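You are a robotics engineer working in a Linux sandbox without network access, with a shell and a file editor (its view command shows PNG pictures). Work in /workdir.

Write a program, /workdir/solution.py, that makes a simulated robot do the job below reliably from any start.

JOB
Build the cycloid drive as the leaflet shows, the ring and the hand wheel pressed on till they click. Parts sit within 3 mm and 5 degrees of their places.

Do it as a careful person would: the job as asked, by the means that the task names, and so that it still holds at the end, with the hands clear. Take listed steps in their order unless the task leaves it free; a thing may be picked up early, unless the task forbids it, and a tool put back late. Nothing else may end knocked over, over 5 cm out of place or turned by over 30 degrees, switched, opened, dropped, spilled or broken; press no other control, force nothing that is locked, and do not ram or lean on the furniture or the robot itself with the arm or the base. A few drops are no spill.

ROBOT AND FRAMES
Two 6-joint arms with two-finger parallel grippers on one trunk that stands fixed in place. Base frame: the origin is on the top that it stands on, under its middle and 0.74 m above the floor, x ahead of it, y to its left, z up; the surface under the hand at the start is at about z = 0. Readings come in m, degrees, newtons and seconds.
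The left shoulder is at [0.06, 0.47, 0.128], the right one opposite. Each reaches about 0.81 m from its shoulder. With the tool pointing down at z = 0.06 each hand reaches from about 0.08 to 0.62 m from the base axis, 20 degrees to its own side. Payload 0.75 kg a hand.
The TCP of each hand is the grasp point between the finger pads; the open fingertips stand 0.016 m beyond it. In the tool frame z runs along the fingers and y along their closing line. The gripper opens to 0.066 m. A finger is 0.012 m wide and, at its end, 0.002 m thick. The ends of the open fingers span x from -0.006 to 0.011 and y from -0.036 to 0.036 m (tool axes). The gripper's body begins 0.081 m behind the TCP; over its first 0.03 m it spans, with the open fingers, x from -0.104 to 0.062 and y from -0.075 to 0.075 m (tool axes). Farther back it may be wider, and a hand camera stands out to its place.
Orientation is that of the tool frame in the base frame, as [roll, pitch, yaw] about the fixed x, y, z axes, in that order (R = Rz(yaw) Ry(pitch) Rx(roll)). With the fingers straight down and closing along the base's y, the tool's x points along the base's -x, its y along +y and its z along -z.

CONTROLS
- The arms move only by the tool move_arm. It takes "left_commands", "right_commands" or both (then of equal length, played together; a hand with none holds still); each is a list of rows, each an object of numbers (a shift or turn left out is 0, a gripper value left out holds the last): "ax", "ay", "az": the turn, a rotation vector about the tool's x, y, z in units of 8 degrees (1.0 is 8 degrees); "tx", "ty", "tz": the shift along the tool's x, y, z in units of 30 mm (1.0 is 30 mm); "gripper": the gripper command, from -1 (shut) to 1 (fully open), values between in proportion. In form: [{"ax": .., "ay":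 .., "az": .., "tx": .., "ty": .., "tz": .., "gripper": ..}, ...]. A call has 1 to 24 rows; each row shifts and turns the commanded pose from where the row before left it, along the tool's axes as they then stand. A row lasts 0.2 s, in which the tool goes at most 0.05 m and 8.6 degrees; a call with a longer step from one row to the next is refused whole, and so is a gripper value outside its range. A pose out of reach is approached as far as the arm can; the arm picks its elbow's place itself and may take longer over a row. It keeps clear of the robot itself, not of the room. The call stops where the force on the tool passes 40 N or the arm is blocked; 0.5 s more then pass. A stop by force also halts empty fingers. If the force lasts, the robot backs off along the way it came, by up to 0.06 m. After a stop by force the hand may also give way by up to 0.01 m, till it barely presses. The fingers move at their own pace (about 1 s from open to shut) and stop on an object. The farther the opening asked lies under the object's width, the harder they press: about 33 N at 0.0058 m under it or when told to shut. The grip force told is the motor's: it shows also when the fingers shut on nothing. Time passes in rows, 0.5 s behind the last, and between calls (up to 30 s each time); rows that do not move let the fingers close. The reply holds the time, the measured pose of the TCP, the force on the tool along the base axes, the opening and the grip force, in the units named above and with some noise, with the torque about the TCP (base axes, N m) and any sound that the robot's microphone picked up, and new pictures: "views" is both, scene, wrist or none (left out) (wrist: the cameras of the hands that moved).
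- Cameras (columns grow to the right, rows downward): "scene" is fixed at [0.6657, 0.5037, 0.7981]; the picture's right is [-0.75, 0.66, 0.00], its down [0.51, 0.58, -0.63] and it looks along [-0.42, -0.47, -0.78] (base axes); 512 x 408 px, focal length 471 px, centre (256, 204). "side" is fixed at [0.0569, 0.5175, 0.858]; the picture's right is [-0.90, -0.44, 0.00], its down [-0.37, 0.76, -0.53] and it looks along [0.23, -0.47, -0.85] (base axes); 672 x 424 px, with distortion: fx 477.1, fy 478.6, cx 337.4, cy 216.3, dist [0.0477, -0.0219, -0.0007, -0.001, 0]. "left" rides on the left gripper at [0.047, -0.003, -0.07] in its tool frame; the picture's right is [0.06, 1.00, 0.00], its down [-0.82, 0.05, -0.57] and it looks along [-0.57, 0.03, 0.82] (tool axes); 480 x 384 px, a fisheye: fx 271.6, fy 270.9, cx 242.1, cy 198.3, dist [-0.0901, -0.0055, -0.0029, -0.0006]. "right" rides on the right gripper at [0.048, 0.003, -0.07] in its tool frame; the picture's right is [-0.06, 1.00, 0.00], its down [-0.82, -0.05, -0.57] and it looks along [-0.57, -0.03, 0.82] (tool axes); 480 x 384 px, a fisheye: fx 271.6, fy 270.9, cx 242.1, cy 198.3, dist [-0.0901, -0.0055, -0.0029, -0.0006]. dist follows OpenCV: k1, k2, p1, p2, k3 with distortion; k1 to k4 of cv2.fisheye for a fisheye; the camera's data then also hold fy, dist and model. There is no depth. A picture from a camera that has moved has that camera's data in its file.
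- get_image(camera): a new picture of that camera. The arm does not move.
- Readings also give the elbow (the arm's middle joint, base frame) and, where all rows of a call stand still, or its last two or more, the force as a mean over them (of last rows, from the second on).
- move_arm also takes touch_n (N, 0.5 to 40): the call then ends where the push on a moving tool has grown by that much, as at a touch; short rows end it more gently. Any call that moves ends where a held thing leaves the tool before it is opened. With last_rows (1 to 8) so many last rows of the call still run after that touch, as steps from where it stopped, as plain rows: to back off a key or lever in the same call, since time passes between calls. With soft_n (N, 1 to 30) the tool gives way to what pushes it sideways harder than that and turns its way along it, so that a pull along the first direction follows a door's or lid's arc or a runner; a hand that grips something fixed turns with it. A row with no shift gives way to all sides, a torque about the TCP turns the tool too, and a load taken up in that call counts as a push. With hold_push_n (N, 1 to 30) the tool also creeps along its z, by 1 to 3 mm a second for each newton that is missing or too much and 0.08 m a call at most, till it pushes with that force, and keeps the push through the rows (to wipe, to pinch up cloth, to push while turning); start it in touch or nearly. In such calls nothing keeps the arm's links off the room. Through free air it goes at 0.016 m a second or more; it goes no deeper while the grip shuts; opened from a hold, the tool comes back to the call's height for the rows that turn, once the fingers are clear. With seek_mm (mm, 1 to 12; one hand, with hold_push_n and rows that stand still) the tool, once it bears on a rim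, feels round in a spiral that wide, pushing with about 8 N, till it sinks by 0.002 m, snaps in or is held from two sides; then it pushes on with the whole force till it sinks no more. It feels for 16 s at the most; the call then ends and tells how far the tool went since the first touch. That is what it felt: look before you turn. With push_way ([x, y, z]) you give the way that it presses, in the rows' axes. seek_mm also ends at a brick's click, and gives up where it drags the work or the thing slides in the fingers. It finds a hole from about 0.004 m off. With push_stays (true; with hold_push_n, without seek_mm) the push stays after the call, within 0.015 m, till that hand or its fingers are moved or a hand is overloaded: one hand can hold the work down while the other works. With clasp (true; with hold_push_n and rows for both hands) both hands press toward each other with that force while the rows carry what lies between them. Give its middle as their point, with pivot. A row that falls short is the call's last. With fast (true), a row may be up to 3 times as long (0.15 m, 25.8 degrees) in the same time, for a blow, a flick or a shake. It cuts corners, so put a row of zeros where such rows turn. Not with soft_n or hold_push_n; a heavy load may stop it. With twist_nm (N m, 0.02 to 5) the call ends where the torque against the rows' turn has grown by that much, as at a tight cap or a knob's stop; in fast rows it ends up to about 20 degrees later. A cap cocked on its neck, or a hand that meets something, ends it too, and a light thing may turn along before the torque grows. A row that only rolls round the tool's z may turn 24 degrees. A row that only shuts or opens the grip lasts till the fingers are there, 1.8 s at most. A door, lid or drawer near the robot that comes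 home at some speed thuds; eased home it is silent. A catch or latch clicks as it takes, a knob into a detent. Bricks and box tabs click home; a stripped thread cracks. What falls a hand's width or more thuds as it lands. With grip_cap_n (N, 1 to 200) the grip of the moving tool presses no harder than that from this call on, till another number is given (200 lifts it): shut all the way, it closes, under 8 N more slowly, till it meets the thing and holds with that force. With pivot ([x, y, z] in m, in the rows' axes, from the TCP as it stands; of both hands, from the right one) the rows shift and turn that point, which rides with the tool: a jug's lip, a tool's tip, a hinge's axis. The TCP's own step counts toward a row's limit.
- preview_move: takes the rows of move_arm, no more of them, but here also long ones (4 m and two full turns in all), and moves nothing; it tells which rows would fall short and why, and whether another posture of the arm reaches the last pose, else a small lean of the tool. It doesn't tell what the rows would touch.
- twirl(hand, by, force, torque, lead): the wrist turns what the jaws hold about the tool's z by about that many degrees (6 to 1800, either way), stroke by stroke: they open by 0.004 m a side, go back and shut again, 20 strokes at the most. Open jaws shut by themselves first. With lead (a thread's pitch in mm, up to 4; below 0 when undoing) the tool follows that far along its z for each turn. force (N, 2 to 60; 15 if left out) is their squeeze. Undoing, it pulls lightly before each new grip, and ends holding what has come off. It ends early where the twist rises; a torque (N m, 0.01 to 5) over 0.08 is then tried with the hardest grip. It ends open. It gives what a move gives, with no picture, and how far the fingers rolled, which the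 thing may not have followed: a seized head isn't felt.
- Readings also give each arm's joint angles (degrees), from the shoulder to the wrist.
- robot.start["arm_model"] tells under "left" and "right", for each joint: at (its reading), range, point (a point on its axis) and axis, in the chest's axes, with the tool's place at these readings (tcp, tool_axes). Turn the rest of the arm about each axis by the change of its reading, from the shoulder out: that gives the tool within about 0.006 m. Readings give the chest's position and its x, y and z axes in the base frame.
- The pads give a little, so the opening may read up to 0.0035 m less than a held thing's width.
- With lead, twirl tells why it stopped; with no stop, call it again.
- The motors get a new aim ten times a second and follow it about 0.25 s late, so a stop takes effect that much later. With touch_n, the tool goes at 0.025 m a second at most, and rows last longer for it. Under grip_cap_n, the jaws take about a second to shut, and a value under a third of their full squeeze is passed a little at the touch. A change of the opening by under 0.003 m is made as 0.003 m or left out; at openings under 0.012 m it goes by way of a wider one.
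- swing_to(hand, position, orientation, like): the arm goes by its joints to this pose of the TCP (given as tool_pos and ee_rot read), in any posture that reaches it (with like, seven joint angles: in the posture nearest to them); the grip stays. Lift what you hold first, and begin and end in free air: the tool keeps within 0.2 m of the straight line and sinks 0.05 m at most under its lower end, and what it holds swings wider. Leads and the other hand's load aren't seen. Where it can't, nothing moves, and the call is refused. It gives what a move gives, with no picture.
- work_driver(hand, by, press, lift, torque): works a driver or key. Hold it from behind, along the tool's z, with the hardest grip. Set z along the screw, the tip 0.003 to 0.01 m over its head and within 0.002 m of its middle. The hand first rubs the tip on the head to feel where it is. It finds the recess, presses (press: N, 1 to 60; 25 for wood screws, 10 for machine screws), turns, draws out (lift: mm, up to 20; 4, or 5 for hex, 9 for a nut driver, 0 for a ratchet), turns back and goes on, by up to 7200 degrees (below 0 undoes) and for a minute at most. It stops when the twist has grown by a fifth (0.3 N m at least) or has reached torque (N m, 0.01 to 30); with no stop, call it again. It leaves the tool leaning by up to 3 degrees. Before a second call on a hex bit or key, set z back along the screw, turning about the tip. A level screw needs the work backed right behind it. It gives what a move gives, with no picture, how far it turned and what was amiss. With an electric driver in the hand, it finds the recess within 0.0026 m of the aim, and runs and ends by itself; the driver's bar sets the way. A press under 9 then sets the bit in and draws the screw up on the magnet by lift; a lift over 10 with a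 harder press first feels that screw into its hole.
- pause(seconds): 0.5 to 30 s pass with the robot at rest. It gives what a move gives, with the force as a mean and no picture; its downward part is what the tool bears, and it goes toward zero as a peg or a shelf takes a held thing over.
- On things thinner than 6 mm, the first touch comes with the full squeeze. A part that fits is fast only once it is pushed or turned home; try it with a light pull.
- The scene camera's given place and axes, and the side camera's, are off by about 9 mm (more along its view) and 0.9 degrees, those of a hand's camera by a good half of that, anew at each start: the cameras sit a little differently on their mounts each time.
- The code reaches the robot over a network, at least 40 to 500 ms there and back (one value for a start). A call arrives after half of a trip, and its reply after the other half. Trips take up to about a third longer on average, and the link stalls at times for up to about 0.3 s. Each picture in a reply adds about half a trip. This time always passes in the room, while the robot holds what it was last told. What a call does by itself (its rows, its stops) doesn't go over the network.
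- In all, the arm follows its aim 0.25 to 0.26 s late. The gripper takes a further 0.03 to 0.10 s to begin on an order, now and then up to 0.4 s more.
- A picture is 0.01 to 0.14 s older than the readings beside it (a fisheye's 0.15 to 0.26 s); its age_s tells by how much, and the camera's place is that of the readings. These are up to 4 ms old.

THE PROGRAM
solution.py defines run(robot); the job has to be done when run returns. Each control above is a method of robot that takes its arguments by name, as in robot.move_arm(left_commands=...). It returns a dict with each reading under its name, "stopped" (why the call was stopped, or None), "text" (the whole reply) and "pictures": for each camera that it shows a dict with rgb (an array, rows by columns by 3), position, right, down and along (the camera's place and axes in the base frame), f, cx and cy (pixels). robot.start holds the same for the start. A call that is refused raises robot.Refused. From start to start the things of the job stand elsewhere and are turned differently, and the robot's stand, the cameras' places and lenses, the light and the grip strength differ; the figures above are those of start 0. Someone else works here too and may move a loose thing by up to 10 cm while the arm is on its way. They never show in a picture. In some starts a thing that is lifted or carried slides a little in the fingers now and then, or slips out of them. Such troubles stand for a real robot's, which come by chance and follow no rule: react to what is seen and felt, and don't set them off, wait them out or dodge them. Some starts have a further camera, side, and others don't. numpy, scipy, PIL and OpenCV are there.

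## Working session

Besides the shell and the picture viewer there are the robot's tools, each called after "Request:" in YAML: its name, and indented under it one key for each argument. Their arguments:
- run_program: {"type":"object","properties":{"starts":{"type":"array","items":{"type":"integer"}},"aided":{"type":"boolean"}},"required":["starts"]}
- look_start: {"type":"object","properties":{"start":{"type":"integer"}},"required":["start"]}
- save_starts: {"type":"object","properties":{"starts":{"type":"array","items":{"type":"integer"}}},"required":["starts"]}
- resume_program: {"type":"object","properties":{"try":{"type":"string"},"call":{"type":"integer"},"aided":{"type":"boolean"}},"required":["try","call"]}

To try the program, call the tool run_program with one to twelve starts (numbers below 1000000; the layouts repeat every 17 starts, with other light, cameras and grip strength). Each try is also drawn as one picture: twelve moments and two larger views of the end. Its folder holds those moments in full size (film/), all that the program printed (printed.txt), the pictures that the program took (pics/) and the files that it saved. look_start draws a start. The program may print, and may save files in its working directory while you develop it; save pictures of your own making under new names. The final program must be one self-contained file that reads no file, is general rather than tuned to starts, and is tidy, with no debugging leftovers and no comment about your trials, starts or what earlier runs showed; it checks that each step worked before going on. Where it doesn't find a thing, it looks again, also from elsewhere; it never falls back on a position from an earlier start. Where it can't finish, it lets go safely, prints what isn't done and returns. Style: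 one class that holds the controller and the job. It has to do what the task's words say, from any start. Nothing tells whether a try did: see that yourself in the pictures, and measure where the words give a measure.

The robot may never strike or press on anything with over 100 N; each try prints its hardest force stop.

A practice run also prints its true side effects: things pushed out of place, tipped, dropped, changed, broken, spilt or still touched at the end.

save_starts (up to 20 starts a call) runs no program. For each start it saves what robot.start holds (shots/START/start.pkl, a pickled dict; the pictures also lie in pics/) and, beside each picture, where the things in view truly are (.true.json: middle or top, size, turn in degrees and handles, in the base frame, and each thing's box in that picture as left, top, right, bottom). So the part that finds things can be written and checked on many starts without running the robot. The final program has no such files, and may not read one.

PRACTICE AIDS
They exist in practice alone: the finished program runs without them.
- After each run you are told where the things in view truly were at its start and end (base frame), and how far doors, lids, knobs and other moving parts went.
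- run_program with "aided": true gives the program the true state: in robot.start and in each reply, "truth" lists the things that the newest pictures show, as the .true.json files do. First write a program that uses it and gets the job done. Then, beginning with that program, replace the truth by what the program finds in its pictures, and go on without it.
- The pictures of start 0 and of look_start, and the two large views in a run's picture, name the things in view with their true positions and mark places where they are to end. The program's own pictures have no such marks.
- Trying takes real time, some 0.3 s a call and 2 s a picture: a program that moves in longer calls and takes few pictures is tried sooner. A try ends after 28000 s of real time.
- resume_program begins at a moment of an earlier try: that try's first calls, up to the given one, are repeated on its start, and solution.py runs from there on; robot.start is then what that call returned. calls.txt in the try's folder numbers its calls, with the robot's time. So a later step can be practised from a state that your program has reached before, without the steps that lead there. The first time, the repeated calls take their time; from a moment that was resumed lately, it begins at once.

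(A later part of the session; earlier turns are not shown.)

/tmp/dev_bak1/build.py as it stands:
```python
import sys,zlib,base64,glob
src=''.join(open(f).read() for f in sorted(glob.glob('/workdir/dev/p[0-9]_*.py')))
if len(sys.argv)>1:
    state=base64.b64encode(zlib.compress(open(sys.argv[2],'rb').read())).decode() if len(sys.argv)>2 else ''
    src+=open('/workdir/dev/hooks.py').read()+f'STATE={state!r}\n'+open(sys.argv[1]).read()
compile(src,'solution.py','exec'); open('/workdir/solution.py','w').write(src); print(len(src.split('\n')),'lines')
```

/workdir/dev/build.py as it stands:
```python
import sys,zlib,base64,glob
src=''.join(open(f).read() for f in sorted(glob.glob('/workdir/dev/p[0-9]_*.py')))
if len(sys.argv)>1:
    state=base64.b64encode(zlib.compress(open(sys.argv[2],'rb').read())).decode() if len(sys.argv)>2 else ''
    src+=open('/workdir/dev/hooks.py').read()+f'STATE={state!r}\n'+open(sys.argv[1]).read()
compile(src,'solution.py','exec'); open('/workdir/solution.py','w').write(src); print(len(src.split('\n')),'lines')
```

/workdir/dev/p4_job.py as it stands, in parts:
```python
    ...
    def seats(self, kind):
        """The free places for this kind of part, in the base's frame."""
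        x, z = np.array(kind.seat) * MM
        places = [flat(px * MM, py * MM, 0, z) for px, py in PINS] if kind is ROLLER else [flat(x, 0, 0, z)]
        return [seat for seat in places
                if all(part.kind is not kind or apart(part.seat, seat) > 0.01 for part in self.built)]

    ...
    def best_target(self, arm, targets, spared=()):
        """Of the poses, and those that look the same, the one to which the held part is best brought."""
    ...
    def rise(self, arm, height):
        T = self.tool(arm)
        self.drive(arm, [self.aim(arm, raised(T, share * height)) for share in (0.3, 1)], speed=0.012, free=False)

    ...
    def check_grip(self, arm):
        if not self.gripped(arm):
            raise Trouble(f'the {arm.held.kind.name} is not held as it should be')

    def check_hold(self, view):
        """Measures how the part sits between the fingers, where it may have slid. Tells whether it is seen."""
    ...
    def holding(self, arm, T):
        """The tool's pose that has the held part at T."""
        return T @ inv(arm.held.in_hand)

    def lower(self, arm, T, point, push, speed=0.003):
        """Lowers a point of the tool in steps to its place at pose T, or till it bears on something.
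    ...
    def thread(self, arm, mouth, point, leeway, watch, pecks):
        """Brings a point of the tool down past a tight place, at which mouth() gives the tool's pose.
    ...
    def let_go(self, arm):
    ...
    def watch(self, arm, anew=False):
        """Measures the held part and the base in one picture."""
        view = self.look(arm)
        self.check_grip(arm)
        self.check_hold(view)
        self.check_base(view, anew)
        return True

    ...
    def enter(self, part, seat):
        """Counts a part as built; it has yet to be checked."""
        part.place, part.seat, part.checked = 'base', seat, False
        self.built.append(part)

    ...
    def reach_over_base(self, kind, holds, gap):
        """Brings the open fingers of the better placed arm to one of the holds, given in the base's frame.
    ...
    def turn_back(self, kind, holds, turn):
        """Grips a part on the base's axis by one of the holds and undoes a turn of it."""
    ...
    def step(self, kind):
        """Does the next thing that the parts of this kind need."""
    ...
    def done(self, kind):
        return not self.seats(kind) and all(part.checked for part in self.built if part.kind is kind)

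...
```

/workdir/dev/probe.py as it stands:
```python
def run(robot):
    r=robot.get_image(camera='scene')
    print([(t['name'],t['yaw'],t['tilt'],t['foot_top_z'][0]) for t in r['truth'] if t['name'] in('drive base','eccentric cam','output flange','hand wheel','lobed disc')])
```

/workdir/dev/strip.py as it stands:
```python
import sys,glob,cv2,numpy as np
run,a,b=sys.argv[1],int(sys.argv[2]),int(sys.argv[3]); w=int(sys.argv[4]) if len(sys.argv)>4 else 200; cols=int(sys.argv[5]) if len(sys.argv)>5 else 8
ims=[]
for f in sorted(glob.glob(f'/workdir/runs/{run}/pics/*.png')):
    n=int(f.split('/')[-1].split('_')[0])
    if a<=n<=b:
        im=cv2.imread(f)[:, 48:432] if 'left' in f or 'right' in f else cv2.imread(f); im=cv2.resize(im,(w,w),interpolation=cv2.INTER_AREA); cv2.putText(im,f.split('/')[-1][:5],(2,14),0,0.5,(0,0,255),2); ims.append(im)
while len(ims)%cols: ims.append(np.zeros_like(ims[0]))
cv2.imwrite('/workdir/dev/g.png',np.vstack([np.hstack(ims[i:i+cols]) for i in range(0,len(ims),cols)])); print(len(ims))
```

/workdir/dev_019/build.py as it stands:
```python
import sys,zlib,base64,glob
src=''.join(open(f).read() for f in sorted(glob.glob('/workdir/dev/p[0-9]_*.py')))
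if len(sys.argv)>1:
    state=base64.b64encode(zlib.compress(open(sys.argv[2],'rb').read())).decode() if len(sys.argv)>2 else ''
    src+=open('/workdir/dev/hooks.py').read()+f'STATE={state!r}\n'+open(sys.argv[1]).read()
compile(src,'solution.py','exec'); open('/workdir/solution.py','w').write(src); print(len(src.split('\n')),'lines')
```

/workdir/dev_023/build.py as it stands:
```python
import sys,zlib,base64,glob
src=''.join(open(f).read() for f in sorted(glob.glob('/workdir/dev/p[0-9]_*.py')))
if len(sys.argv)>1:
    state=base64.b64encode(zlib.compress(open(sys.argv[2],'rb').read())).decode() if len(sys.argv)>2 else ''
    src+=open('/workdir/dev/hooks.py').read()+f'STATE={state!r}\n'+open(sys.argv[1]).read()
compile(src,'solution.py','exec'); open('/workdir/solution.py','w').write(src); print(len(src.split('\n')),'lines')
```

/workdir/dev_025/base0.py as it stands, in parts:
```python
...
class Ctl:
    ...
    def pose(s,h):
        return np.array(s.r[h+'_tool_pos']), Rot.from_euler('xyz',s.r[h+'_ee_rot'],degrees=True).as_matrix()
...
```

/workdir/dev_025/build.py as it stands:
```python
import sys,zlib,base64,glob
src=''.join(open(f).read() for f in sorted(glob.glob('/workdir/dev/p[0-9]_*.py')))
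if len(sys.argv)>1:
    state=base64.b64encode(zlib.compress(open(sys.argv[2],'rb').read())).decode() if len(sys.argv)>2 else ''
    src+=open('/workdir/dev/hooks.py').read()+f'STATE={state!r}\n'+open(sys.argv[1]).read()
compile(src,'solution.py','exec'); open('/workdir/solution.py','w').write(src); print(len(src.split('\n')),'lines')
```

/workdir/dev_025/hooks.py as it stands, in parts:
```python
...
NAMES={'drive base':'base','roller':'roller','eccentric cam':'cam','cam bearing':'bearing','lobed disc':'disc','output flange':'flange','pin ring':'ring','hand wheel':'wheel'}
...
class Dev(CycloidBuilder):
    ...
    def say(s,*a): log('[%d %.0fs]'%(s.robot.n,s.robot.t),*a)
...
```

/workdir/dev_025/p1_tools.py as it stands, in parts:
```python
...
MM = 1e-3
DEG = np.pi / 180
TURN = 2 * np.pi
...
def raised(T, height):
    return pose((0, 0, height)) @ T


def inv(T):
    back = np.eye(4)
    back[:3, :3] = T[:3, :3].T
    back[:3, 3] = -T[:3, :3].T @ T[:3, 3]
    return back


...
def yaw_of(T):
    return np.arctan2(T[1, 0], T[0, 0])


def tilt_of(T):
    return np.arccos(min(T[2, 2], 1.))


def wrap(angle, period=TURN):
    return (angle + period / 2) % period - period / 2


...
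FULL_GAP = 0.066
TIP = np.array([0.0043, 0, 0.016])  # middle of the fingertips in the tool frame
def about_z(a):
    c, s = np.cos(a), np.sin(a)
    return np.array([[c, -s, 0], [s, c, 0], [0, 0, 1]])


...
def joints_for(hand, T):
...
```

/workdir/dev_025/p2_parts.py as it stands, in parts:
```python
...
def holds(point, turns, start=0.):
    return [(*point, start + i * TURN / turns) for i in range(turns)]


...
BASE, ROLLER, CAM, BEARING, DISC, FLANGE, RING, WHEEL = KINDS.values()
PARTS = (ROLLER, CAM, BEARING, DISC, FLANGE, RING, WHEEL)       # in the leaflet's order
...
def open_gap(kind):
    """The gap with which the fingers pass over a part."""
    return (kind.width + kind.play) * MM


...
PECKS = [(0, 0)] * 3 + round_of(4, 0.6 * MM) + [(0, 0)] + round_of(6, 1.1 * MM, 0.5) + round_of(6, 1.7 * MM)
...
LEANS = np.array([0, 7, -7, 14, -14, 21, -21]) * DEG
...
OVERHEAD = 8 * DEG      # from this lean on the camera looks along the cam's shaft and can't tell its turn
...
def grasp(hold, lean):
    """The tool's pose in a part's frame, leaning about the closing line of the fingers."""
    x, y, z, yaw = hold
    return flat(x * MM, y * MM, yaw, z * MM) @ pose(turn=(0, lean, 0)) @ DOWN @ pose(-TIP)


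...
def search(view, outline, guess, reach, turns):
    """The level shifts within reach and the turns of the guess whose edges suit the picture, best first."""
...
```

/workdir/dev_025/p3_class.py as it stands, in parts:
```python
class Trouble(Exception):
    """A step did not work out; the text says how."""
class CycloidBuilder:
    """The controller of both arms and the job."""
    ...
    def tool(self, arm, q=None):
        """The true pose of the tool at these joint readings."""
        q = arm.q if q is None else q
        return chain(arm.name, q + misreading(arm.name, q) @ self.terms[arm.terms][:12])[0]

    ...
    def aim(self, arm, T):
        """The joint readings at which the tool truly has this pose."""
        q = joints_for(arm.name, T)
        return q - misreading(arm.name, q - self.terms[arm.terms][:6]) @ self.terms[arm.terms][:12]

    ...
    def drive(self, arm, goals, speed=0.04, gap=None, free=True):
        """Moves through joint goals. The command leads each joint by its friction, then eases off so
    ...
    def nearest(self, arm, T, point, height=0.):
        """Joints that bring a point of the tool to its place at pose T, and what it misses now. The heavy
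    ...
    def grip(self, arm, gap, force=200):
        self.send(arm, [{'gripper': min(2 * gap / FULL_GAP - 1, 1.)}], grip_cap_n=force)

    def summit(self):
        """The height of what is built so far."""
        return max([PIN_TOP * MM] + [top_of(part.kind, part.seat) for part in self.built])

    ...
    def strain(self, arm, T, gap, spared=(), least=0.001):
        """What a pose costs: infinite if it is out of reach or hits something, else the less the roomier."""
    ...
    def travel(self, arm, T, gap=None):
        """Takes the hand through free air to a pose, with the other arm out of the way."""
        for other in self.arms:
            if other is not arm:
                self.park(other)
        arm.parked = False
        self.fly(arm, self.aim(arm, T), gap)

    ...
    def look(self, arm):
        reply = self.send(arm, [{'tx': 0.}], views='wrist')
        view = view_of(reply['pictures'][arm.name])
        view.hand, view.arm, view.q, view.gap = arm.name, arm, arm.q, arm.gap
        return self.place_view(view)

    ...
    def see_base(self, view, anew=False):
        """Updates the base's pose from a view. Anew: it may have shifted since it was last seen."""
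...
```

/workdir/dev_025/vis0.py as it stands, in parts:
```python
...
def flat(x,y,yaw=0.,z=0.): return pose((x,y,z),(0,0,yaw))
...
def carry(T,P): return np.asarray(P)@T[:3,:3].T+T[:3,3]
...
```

```bash
cd /workdir; python3 - <<'EOF'
import re,glob
for run in sorted(glob.glob('runs/02[1-4]_start*')):
    L=open(run+'/log.txt').read().split('\n')
    for i,l in enumerate(L):
        m=re.search(r'DONE flange \S* TRUE \[[^]]*\] yaw (\S+) tilt \S+ cam TRUE \[[^]]*\] yaw (\S+).*yaw (\S+)',l)
        if not m: continue
        fy,cy,by=map(float,m.groups()); w=lambda y,p=360:(y-by+p/2)%p-p/2
        back=L[i::-1]
        h=next(k for k in back if 'held flange' in k); hm=re.search(r'yaw (\S+) tilt (\S+) TRUE \[[^]]*\] yaw (\S+) tilt (\S+)',h)
        lo=next(k for k in back if 'lower flange' in k); lm=re.search(r'TRUE \[[^]]*\] yaw (\S+)',lo)
        d=next(k for k in back if 'DONE disc' in k); dm=re.search(r'yaw (\S+) tilt \S+ cam TRUE \[[^]]*\] yaw (\S+)',d)
        st=next(k for k in back if 'settle' in k)
        print(run[5:],'held yaw %+d tilt %s'%(w(float(hm.group(3)),120),hm.group(4)),'end %+d'%w(fy,120),'disc %+d'%w(float(dm.group(1)),60),'cam DI %+d'%w(float(dm.group(2))),'f',lm and '%+d'%w(float(lm.group(1))),'FL %+d'%w(cy),lo.split(':')[1].split('TRUE')[0],st[-20:])
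EOF
cat dev/e9.py dev/e10.py
```

```text
021_start125 held yaw +0 tilt 1 end +0 disc +0 cam DI +1 f -2 FL -3  [ 0.39 -0.08 -4.87] F [0.9, -1.1, -1.3]   [ 0.03 -0.2  -0.16]
021_start126 held yaw +1 tilt 1 end +3 disc +1 cam DI +1 f +1 FL +1  [-1.43 -0.15 -3.82] F [-0.3, 0.9, -0.7]   [-0.13  0.19 -0.07]
021_start130 held yaw +0 tilt 1 end +1 disc +0 cam DI +1 f +2 FL +2  [ 1.31 -0.66 -4.86] F [2.3, 1.7, 0.0]   [ 0.06 -0.08 -0.06]
021_start131 held yaw +1 tilt 0 end +0 disc +0 cam DI -1 f -1 FL -1  [ 0.03  0.33 -4.96] F [1.7, 0.9, 0.4]   [-0.16 -0.28 -0.22]
021_start132 held yaw +0 tilt 1 end +3 disc -1 cam DI -2 f -2 FL -2  [-1.45  0.48 -7.38] F [1.0, 1.2, -0.5]   [ 0.3  -0.    0.09]
022_start133 held yaw +0 tilt 1 end -1 disc +0 cam DI +1 f +1 FL +1  [ 1.08 -0.03 -2.72] F [1.3, 2.2, 0.8]   [ 0.12 -0.24 -0.02]
022_start134 held yaw +0 tilt 0 end -1 disc -1 cam DI +0 f +0 FL +1  [ 0.77  0.63 -7.  ] F [1.1, 2.2, -0.1]   [-0.02 -0.09  0.11]
022_start135 held yaw +0 tilt 1 end -1 disc +0 cam DI -1 f -1 FL -3  [-0.89  0.19 -6.35] F [-0.8, -2.3, -1.4]   [ 0.25  0.14 -0.3 ]
022_start136 held yaw +0 tilt 0 end -2 disc -1 cam DI +0 f +0 FL +1  [-0.78  0.29 -5.63] F [0.4, -1.4, -0.9]   [ 0.11 -0.05  0.16]
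022_start137 held yaw +0 tilt 0 end -1 disc -1 cam DI +0 f +0 FL +0  [-0.   -0.06 -6.92] F [0.7, 0.2, -1.7]   [ 0.42  0.23 -0.05]
022_start138 held yaw +0 tilt 1 end +0 disc -1 cam DI -1 f -2 FL -2  [ 0.35  0.25 -4.69] F [-1.6, -2.2, -1.4]   [-0.3  -0.4  -0.02]
022_start139 held yaw -1 tilt 1 end +3 disc +4 cam DI -1 f -2 FL -3  [-0.65 -0.02 -5.98] F [-1.3, -1.5, -0.8]   [ 0.2  -0.1  -0.07]
022_start140 held yaw +0 tilt 1 end +2 disc +0 cam DI +2 f +2 FL +4  [ 0.47 -0.26 -4.98] F [0.4, 0.7, -1.0]   [ 0.08 -0.13  0.13]
022_start141 held yaw +1 tilt 1 end +2 disc +1 cam DI -3 f -1 FL -3  [-0.73 -0.57 -5.9 ] F [-1.2, -1.4, -0.8]   [-0.22 -0.64  0.26]
022_start142 held yaw +2 tilt 4 end +2 disc +0 cam DI +0 f +0 FL -1  [ 0.67  0.02 -7.28] F [1.1, 0.7, -0.7]   [-0.29 -0.05  0.06]
022_start143 held yaw +0 tilt 1 end -1 disc +0 cam DI +2 f +3 FL +3  [ 1.56  0.08 -3.56] F [-2.0, -4.4, -0.6]   [ 0.16  0.06 -0.07]
022_start144 held yaw +0 tilt 1 end +2 disc +2 cam DI +0 f +0 FL +0  [-0.31  0.04 -3.01] F [-0.8, -3.8, -0.8]   [ 0.27 -0.49 -0.05]
023_start134 held yaw +0 tilt 0 end +2 disc +0 cam DI +1 f +3 FL +3  [-0.24 -0.57 -4.64] F [-1.6, -2.6, -1.0]   [-0.31 -0.28 -0.01]
023_start135 held yaw +0 tilt 1 end +0 disc +0 cam DI -2 f -4 FL -5  [ 0.62 -0.48 -4.42] F [-0.1, -2.7, -1.7]   [ 0.03 -0.39 -0.1 ]
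023_start136 held yaw +0 tilt 1 end -2 disc +0 cam DI +0 f -3 FL -6  [-0.2   0.51 -6.12] F [0.0, -0.9, -0.8]   [ 0.03 -0.24  0.17]
023_start138 held yaw -1 tilt 1 end -3 disc +0 cam DI -1 f -4 FL -6  [-1.32  0.55 -8.15] F [-0.6, -0.2, -1.1]   [-0.32  0.48  0.05]
023_start140 held yaw +0 tilt 1 end +3 disc +1 cam DI +1 f +0 FL +1  [-0.22 -0.02 -6.16] F [0.7, 0.5, -0.3]   [-0.2  -0.18  0.09]
023_start141 held yaw -1 tilt 1 end +4 disc +0 cam DI -2 f -3 FL -3  [ 0.16  0.28 -6.23] F [0.6, 0.2, -0.9]   [ 0.01 -0.18 -0.19]
024_start145 held yaw +1 tilt 1 end -1 disc +1 cam DI +2 f +2 FL +1  [-0.46 -0.54 -5.6 ] F [0.0, 0.0, 0.1]   [-0.09  0.14 -0.08]
024_start146 held yaw +0 tilt 1 end -1 disc +0 cam DI +0 f -1 FL -2  [-0.69  0.18 -6.1 ] F [0.1, 1.0, -0.7]   [-0.15  0.08  0.05]
024_start147 held yaw +0 tilt 1 end +0 disc -1 cam DI +0 f +0 FL +3  [-0.13  0.02 -6.74] F [1.7, 2.3, -0.2]   [-0.12  0.21  0.19]
024_start148 held yaw +0 tilt 1 end -3 disc -1 cam DI +0 f +0 FL -1  [ 1.85 -0.29 -4.29] F [-0.7, -0.6, -0.1]   [ 0.18 -0.13 -0.15]
024_start149 held yaw +0 tilt 1 end +3 disc +0 cam DI +1 f +1 FL +0  [-0.32  0.76 -4.79] F [-1.1, -0.1, -1.2]  48] [0.07 0.18 0.01]
024_start150 held yaw +0 tilt 0 end +2 disc +0 cam DI +1 f +1 FL +3  [-0.83 -0.21 -7.91] F [-0.7, -0.5, -1.7]  2 ] [0.07 0.48 0.09]
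024_start151 held yaw +0 tilt 1 end +0 disc -1 cam DI -1 f +0 FL +0  [-0.43  0.14 -4.93] F [-0.8, -1.1, -0.3]   [ 0.04  0.03 -0.03]
024_start152 held yaw +0 tilt 1 end +0 disc +0 cam DI -1 f -1 FL -1  [-0.01 -0.1  -5.66] F [1.2, 2.0, 0.8]   [ 0.18 -0.01  0.04]
024_start153 held yaw +0 tilt 1 end -3 disc -1 cam DI +0 f +0 FL -1  [ 0.65  0.46 -4.43] F [-0.1, -0.3, 0.4]   [ 0.07  0.04 -0.08]
024_start154 held yaw +0 tilt 1 end +0 disc +0 cam DI -1 f -1 FL -1  [ 0.27  0.95 -5.21] F [-0.6, -0.9, -1.2]   [-0.18 -0.44  0.06]
024_start155 held yaw -1 tilt 2 end +0 disc -1 cam DI -2 f -3 FL -3  [-1.25  0.32 -7.81] F [-0.6, -0.7, -0.6]  29] [0.19 0.01 0.03]
024_start156 held yaw +0 tilt 1 end -1 disc -1 cam DI -4 f -3 FL -2  [-0.36 -0.53 -8.24] F [1.7, 2.2, -0.2]   [ 0.07 -0.2   0.27]
def experiment(d):
    rng=np.random.default_rng(int(abs(d.robot.start['pictures']['left']['rgb'].sum()))); done=set()
    def thread(arm,mouth,point,leeway,watch,pecks):
        if arm.held and leeway<0.0006:
            kind=arm.held.kind; key=(kind.name,len(d.built),leeway)
            for n in range(0 if key in done else 2 if kind is ROLLER else 12 if kind is WHEEL else 6):
                done.add(key)
                r,t=rng.choice([-1.5,-1.0,-0.5,0,0.5]),rng.choice([0,0,0,-0.5,0.5]); x,y,_=about_z(arm.q[0])@[r*MM,t*MM,0]
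                d.settle(arm,pose((x,y,0.004))@mouth(),point,2.5*leeway,2*MM); watch()
                swing=tilt_of(d.tool(arm)@arm.held.in_hand)/DEG
                d.settle(arm,pose((x,y,0.003))@mouth(),point,leeway,1.5*MM)
                e0=about_z(arm.q[0]).T@(carry(d.tool(arm),point)-carry(mouth(),point))*1e3; hs=[]; c0=d.true('cam')
                for push in (0.005,0.008):
                    hs.append(d.lower(arm,pose((x,y,0))@mouth(),point,push,0.0011)*1e3)
                    if hs[-1]<-2: break
                e1=about_z(arm.q[0]).T@(carry(d.tool(arm),point)-carry(mouth(),point))*1e3
                d.rise(arm,0.005-min(hs[-1],0)*MM); d.peek(arm)
                d.say('PECK',repr(dict(kind=kind.name,leeway=leeway,arm=arm.name,n=n,r=float(r),t=float(t),e0=e0.round(2).tolist(),e1=e1.round(2).tolist(),hs=np.round(hs,1).tolist(),swing=round(float(swing),1),lean=round(float(180-tilt_of(d.tool(arm))/DEG)),q=(arm.q/DEG).round().tolist(),c0=c0,c1=d.true('cam'))))
                if n%4==3: d.anchor(arm)
        return Dev.thread(d,arm,mouth,point,leeway,watch,pecks)
    d.thread=thread
    d.run(); d.report()
def experiment(d):
    d.build()
    if d.done(WHEEL):
        w=d.built[-1]; seen=d.check_seat(w)
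        if seen:
            d.say('WHEELTEST'); d.turn_back(WHEEL,holds((0,0,47),8,seen.turn),4*DEG); d.true_wheel(w,d.check_seat(w),seen.turn)
    d.run(); d.report()
```

```bash
cd /workdir; python3 dev/strip.py 025_start205 545 820 170 9
```

```text
54
```

View /workdir/dev/g.png

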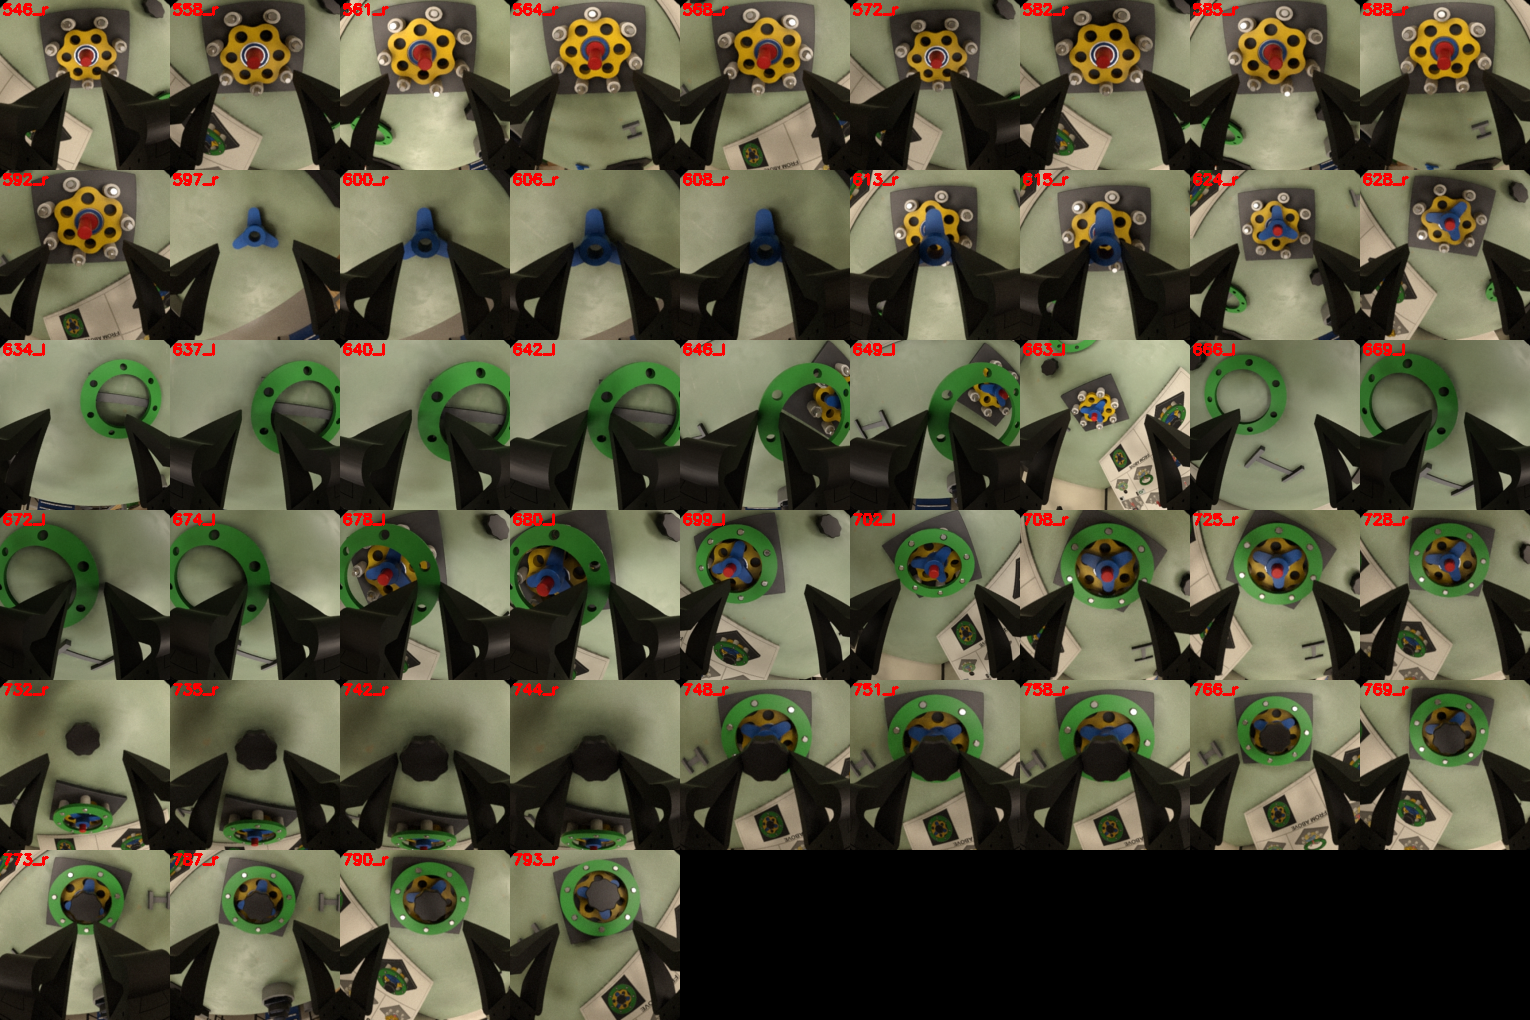

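```bash
cd /workdir; cp dev/probe.py solution.py; sed -n '560,625p' runs/025_start205/calls.txt | awk '{printf "%s:%s:%s ", $1,$2,substr($4,1,1)} END{print ""}'; ls runs/025_start205/pics/*.png | tail -42 | xargs -n1 basename | tr '\n' ' '
```

```text
560:1290.0:m 561:1291.8:m 562:1293.6:m 563:1296.5:m 564:1298.1:m 565:1299.3:m 566:1304.0:m 567:1305.3:s 568:1306.6:m 569:1312.5:m 570:1313.7:s 571:1319.6:m 572:1321.6:m 573:1322.8:s 574:1324.0:m 575:1326.3:m 576:1328.8:m 577:1330.0:m 578:1332.2:m 579:1335.7:m 580:1336.9:m 581:1338.6:m 582:1339.8:m 583:1343.2:m 584:1347.4:m 585:1348.7:s 586:1349.9:m 587:1354.1:m 588:1355.3:s 589:1356.6:m 590:1361.3:m 591:1362.7:s 592:1365.2:m 593:1367.6:m 594:1370.2:m 595:1372.0:m 596:1373.5:m 597:1376.3:m 598:1377.9:m 599:1379.2:m 600:1384.9:m 601:1386.3:s 602:1387.6:m 603:1393.4:m 604:1394.7:s 605:1395.9:m 606:1398.3:m 607:1400.8:m 608:1402.0:m 609:1404.3:m 610:1407.5:m 611:1408.8:m 612:1410.6:m 613:1411.9:m 614:1415.0:m 615:1420.4:m 616:1421.7:s 617:1422.9:m 618:1425.3:m 619:1426.5:m 620:1428.9:m 621:1430.7:m 622:1432.5:m 623:1434.3:m 624:1436.2:m 625:1438.0:m 
585_right.png 588_right.png 592_right.png 597_right.png 600_right.png 606_right.png 608_right.png 613_right.png 615_right.png 624_right.png 628_right.png 634_left.png 637_left.png 640_left.png 642_left.png 646_left.png 649_left.png 663_left.png 666_left.png 669_left.png 672_left.png 674_left.png 678_left.png 680_left.png 699_left.png 702_left.png 708_right.png 725_right.png 728_right.png 732_right.png 735_right.png 742_right.png 744_right.png 748_right.png 751_right.png 758_right.png 766_right.png 769_right.png 773_right.png 787_right.png 790_right.png 793_right.png 
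```

Request:
resume_program:
  try: "025_start205"
  call: 575
  aided: true

```text
start 205: the program ran to its end; ended at 1327 s after 1 calls; force stops 0; side effects: none; picture: runs/029_start205/film.png
truly, at the start (base frame, m): drive base middle [0.278, -0.018, 0.018], turned 51.0 degrees; roller middle [0.109, -0.188, 0.009], turned 3.0 degrees; roller middle [0.347, 0.108, 0.009], turned -60.0 degrees; roller middle [0.081, -0.118, 0.009], turned -47.0 degrees; roller middle [0.257, 0.309, 0.009], turned -53.0 degrees; roller middle [0.122, 0.142, 0.009], turned -126.0 degrees; roller middle [0.04, 0.304, 0.009], turned 176.0 degrees; roller middle [-0.025, 0.327, 0.009], turned -63.0 degrees; eccentric cam middle [0.355, -0.241, 0.021], turned 163.0 degrees; cam bearing middle [0.115, 0.064, 0.005], turned -158.0 degrees; lobed disc middle [0.224, -0.196, 0.014], turned -108.0 degrees; output flange middle [-0.051, -0.3, 0.014], turned 45.0 degrees; pin ring middle [0.233, 0.194, 0.012], turned -86.0 degrees; hand wheel middle [0.147, -0.014, 0.009], turned 117.0 degrees; leaflet middle [0.488, -0.081, 0.133], turned -90.0 degrees; ring rest middle [0.233, 0.194, 0.005], turned -86.0 degrees
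truly, at the end (base frame, m): drive base middle [0.278, -0.018, 0.018], turned 51.0 degrees; roller middle [0.267, -0.062, 0.019], turned -15.0 degrees; roller middle [0.307, 0.017, 0.019], turned -45.0 degrees; roller middle [0.269, 0.026, 0.019], turned -66.0 degrees; roller middle [0.238, 0.001, 0.019], turned -82.0 degrees; roller middle [0.237, -0.038, 0.019], turned -114.0 degrees; roller middle [0.306, -0.054, 0.019], turned 78.0 degrees; roller middle [0.323, -0.019, 0.019], turned -81.0 degrees; eccentric cam middle [0.28, -0.015, 0.031], turned 51.0 degrees; cam bearing middle [0.28, -0.016, 0.015], turned -177.0 degrees; lobed disc middle [0.28, -0.015, 0.015], turned -69.0 degrees; output flange middle [0.283, -0.022, 0.025], turned 51.0 degrees; pin ring middle [0.233, 0.194, 0.012], turned -86.0 degrees; hand wheel middle [0.147, -0.014, 0.009], turned 117.0 degrees; ring rest middle [0.233, 0.194, 0.005], turned -86.0 degrees; disc rest middle [0.223, -0.197, 0.005], turned -108.0 degrees
[('drive base', 51.0, 0, 0.0), ('eccentric cam', 51.0, 0, 0.01), ('lobed disc', -69.0, 0, 0.01), ('output flange', 51.0, 0, 0.011), ('hand wheel', 117.0, 0, 0.0)]
```

Request:
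resume_program:
  try: "025_start205"
  call: 612
  aided: true

```text
start 205: the program ran to its end; ended at 1412 s after 1 calls; force stops 0; side effects: cy ring is still touched; picture: runs/030_start205/film.png
truly, at the start (base frame, m): drive base middle [0.278, -0.018, 0.018], turned 51.0 degrees; roller middle [0.109, -0.188, 0.009], turned 3.0 degrees; roller middle [0.347, 0.108, 0.009], turned -60.0 degrees; roller middle [0.081, -0.118, 0.009], turned -47.0 degrees; roller middle [0.257, 0.309, 0.009], turned -53.0 degrees; roller middle [0.122, 0.142, 0.009], turned -126.0 degrees; roller middle [0.04, 0.304, 0.009], turned 176.0 degrees; roller middle [-0.025, 0.327, 0.009], turned -63.0 degrees; eccentric cam middle [0.355, -0.241, 0.021], turned 163.0 degrees; cam bearing middle [0.115, 0.064, 0.005], turned -158.0 degrees; lobed disc middle [0.224, -0.196, 0.014], turned -108.0 degrees; output flange middle [-0.051, -0.3, 0.014], turned 45.0 degrees; pin ring middle [0.233, 0.194, 0.012], turned -86.0 degrees; hand wheel middle [0.147, -0.014, 0.009], turned 117.0 degrees; leaflet middle [0.488, -0.081, 0.133], turned -90.0 degrees; ring rest middle [0.233, 0.194, 0.005], turned -86.0 degrees
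truly, at the end (base frame, m): drive base middle [0.278, -0.018, 0.018], turned 51.0 degrees; roller middle [0.267, -0.062, 0.019], turned -15.0 degrees; roller middle [0.307, 0.017, 0.019], turned -45.0 degrees; roller middle [0.269, 0.026, 0.019], turned -66.0 degrees; roller middle [0.238, 0.001, 0.019], turned -82.0 degrees; roller middle [0.237, -0.038, 0.019], turned -114.0 degrees; roller middle [0.306, -0.054, 0.019], turned 78.0 degrees; roller middle [0.323, -0.019, 0.019], turned -81.0 degrees; eccentric cam middle [0.28, -0.015, 0.031], turned 51.0 degrees; lobed disc middle [0.28, -0.015, 0.015], turned -69.0 degrees; output flange middle [0.283, -0.022, 0.025], turned 51.0 degrees; pin ring middle [0.159, 0.08, 0.003], turned -105.0 degrees; hand wheel middle [0.147, -0.014, 0.009], turned 117.0 degrees; ring rest middle [0.233, 0.194, 0.005], turned -86.0 degrees; disc rest middle [0.223, -0.197, 0.005], turned -108.0 degrees; leaflet middle [0.488, -0.081, 0.133], turned -90.0 degrees
[('drive base', 51.0, 0, 0.0), ('eccentric cam', 51.0, 0, 0.01), ('lobed disc', -69.0, 0, 0.01), ('output flange', 51.0, 0, 0.011), ('hand wheel', 117.0, 0, 0.0)]
```

```bash
cd /workdir; python3 dev/build.py
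```

```text
1912 lines
```

```bash
cd /workdir; cat > dev/e11.py <<'EOF'
def yaws(d):
    t={NAMES.get(x['name']):x['yaw'] for x in d.robot.truth}
    g=lambda n,p:None if n not in t or 'base' not in t else int(round((t[n]-t['base']+p/2)%p-p/2))
    return g('cam',360),g('flange',120),g('disc',60)
def peek(d,arm): d.peek(arm); return yaws(d)
def put(d,arm,how):
    kind=FLANGE; base=d.base.T
    target=d.best_target(arm,[base@seat for seat in d.seats(kind)],[d.base]); seat=inv(base)@target
    d.travel(arm,raised(d.holding(arm,target),d.summit()+0.012-seat[2,3])); d.watch(arm,anew=True); ys=[yaws(d)]
    gate=pose((0,0,0.044-seat[2,3]))@seat; point=arm.held.in_hand[:3,3]
    if not d.thread(arm,lambda:d.holding(arm,d.base.T@gate),point,0.35*MM,lambda:d.watch(arm),PECKS): raise Trouble('no')
    ys.append(yaws(d)); T=d.holding(arm,d.base.T@seat); point=arm.held.in_hand[:3,3]
    if how=='B': d.drive(arm,[d.nearest(arm,raised(T,0.011),point)[0]],0.01,free=False)
    if how=='C': CycloidBuilder.lower(d,arm,T,point,0.003)
    if how=='D': d.drive(arm,[d.nearest(arm,raised(T,0.001),point)[0]],0.008,free=False)
    e=about_z(arm.q[0]).T@(carry(d.tool(arm),point)-carry(T,point))*1e3; F=d.robot.last[arm.name+'_force']
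    if how!='A': ys.append(peek(d,arm))
    d.enter(d.let_go(arm),seat); ys.append(peek(d,arm))
    d.say('PUT',repr(dict(how=how,ys=ys,e=e.round(1).tolist(),F=F,arm=arm.name,lean=round(float(180-tilt_of(T)/DEG)))))
    return ys[-1]
def take(d):
    part=d.built[-1]
    arm=d.reach_over_base(FLANGE,holds((0,0,29.5),24),open_gap(FLANGE)); d.grip(arm,0)
    part.in_hand=inv(d.tool(arm))@d.base.T@part.seat; arm.held=part; d.built.pop(); d.check_grip(arm); d.check_hold(d.look(arm)); d.rise(arm,0.045); return arm
def standard(d,tag):
    for yaw in np.arange(4)*TURN/4:
        options=[(arm,d.base.T@grasp((10*np.cos(yaw),10*np.sin(yaw),56,yaw),lean),lean) for arm in d.arms for lean in LEANS[LEANS<OVERHEAD]]
        costs=[d.strain(arm,T,FULL_GAP,[d.base])+9*arm.parked+5*abs(lean) for arm,T,lean in options]
        if min(costs)<np.inf:
            arm,T,_=options[np.argmin(costs)]; d.travel(arm,T,FULL_GAP); shot(d,arm,tag,0)
def shot(d,arm,tag,a):
    v=d.look(arm); ok=d.see_base(v,anew=True)
    d.say('WIG',repr(dict(tag=tag,a=a,view=v.id,fit=len(FITS)-1,ok=bool(ok),ys=yaws(d),roll=round(float(wrap(yaw_of(inv(d.base.T)@d.tool(arm)))/DEG),2),F=d.robot.last[arm.name+'_force'])))
def wiggle(d,angles,tag):
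    hs=[h for h in holds((0,0,41),24) if all(abs(joints_for(a.name,d.base.T@grasp(h,0))[5])<95*DEG for a in d.arms if not a.parked)]
    arm=d.reach_over_base(CAM,hs,open_gap(CAM)); d.say('BEFOREGRIP',peek(d,arm)); d.grip(arm,0); shot(d,arm,tag,0)
    start=inv(d.base.T)@d.tool(arm); axis=flat(*carry(start,TIP)[:2]); now=0
    for a in angles:
        goals=[d.aim(arm,d.base.T@axis@flat(yaw=b*DEG)@inv(axis)@start) for b in np.linspace(now,a,int(abs(a-now)/15)+2)[1:]]
        d.drive(arm,goals,free=False); now=a; shot(d,arm,tag,a)
    d.drive(arm,[arm.q],free=False); d.grip(arm,open_gap(CAM)); d.rise(arm,0.04); d.grip(arm,FULL_GAP); standard(d,tag+'s')
def experiment(d):
    global PARTS
    every=PARTS
    def upto(n):
        for kind in every[:n]:
            patience=50
            if not d.done(kind): d.clicked=False
            while not d.done(kind) and patience>0:
                try: d.step(kind); patience-=1
                except Trouble: d.upset=True; patience-=4
    upto(5)
    for n in range(12):
        try:
            y=put(d,take(d),'ABCD'[n%4]); d.built[-1].checked=True
            if y[0] is not None and abs(y[0])>3: d.turn_back(CAM,holds((0,0,41),12),y[0]*DEG)
        except Trouble as t: d.say('TROUBLE',t); d.upset=True; upto(5)
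    upto(6)
    for i,angles in enumerate([(30,-30,0),(-30,-60,60,0),(-25,0),(25,0)]): wiggle(d,angles,'w%d'%i)
EOF
python3 dev/build.py dev/e11.py
```

```text
2100 lines
```

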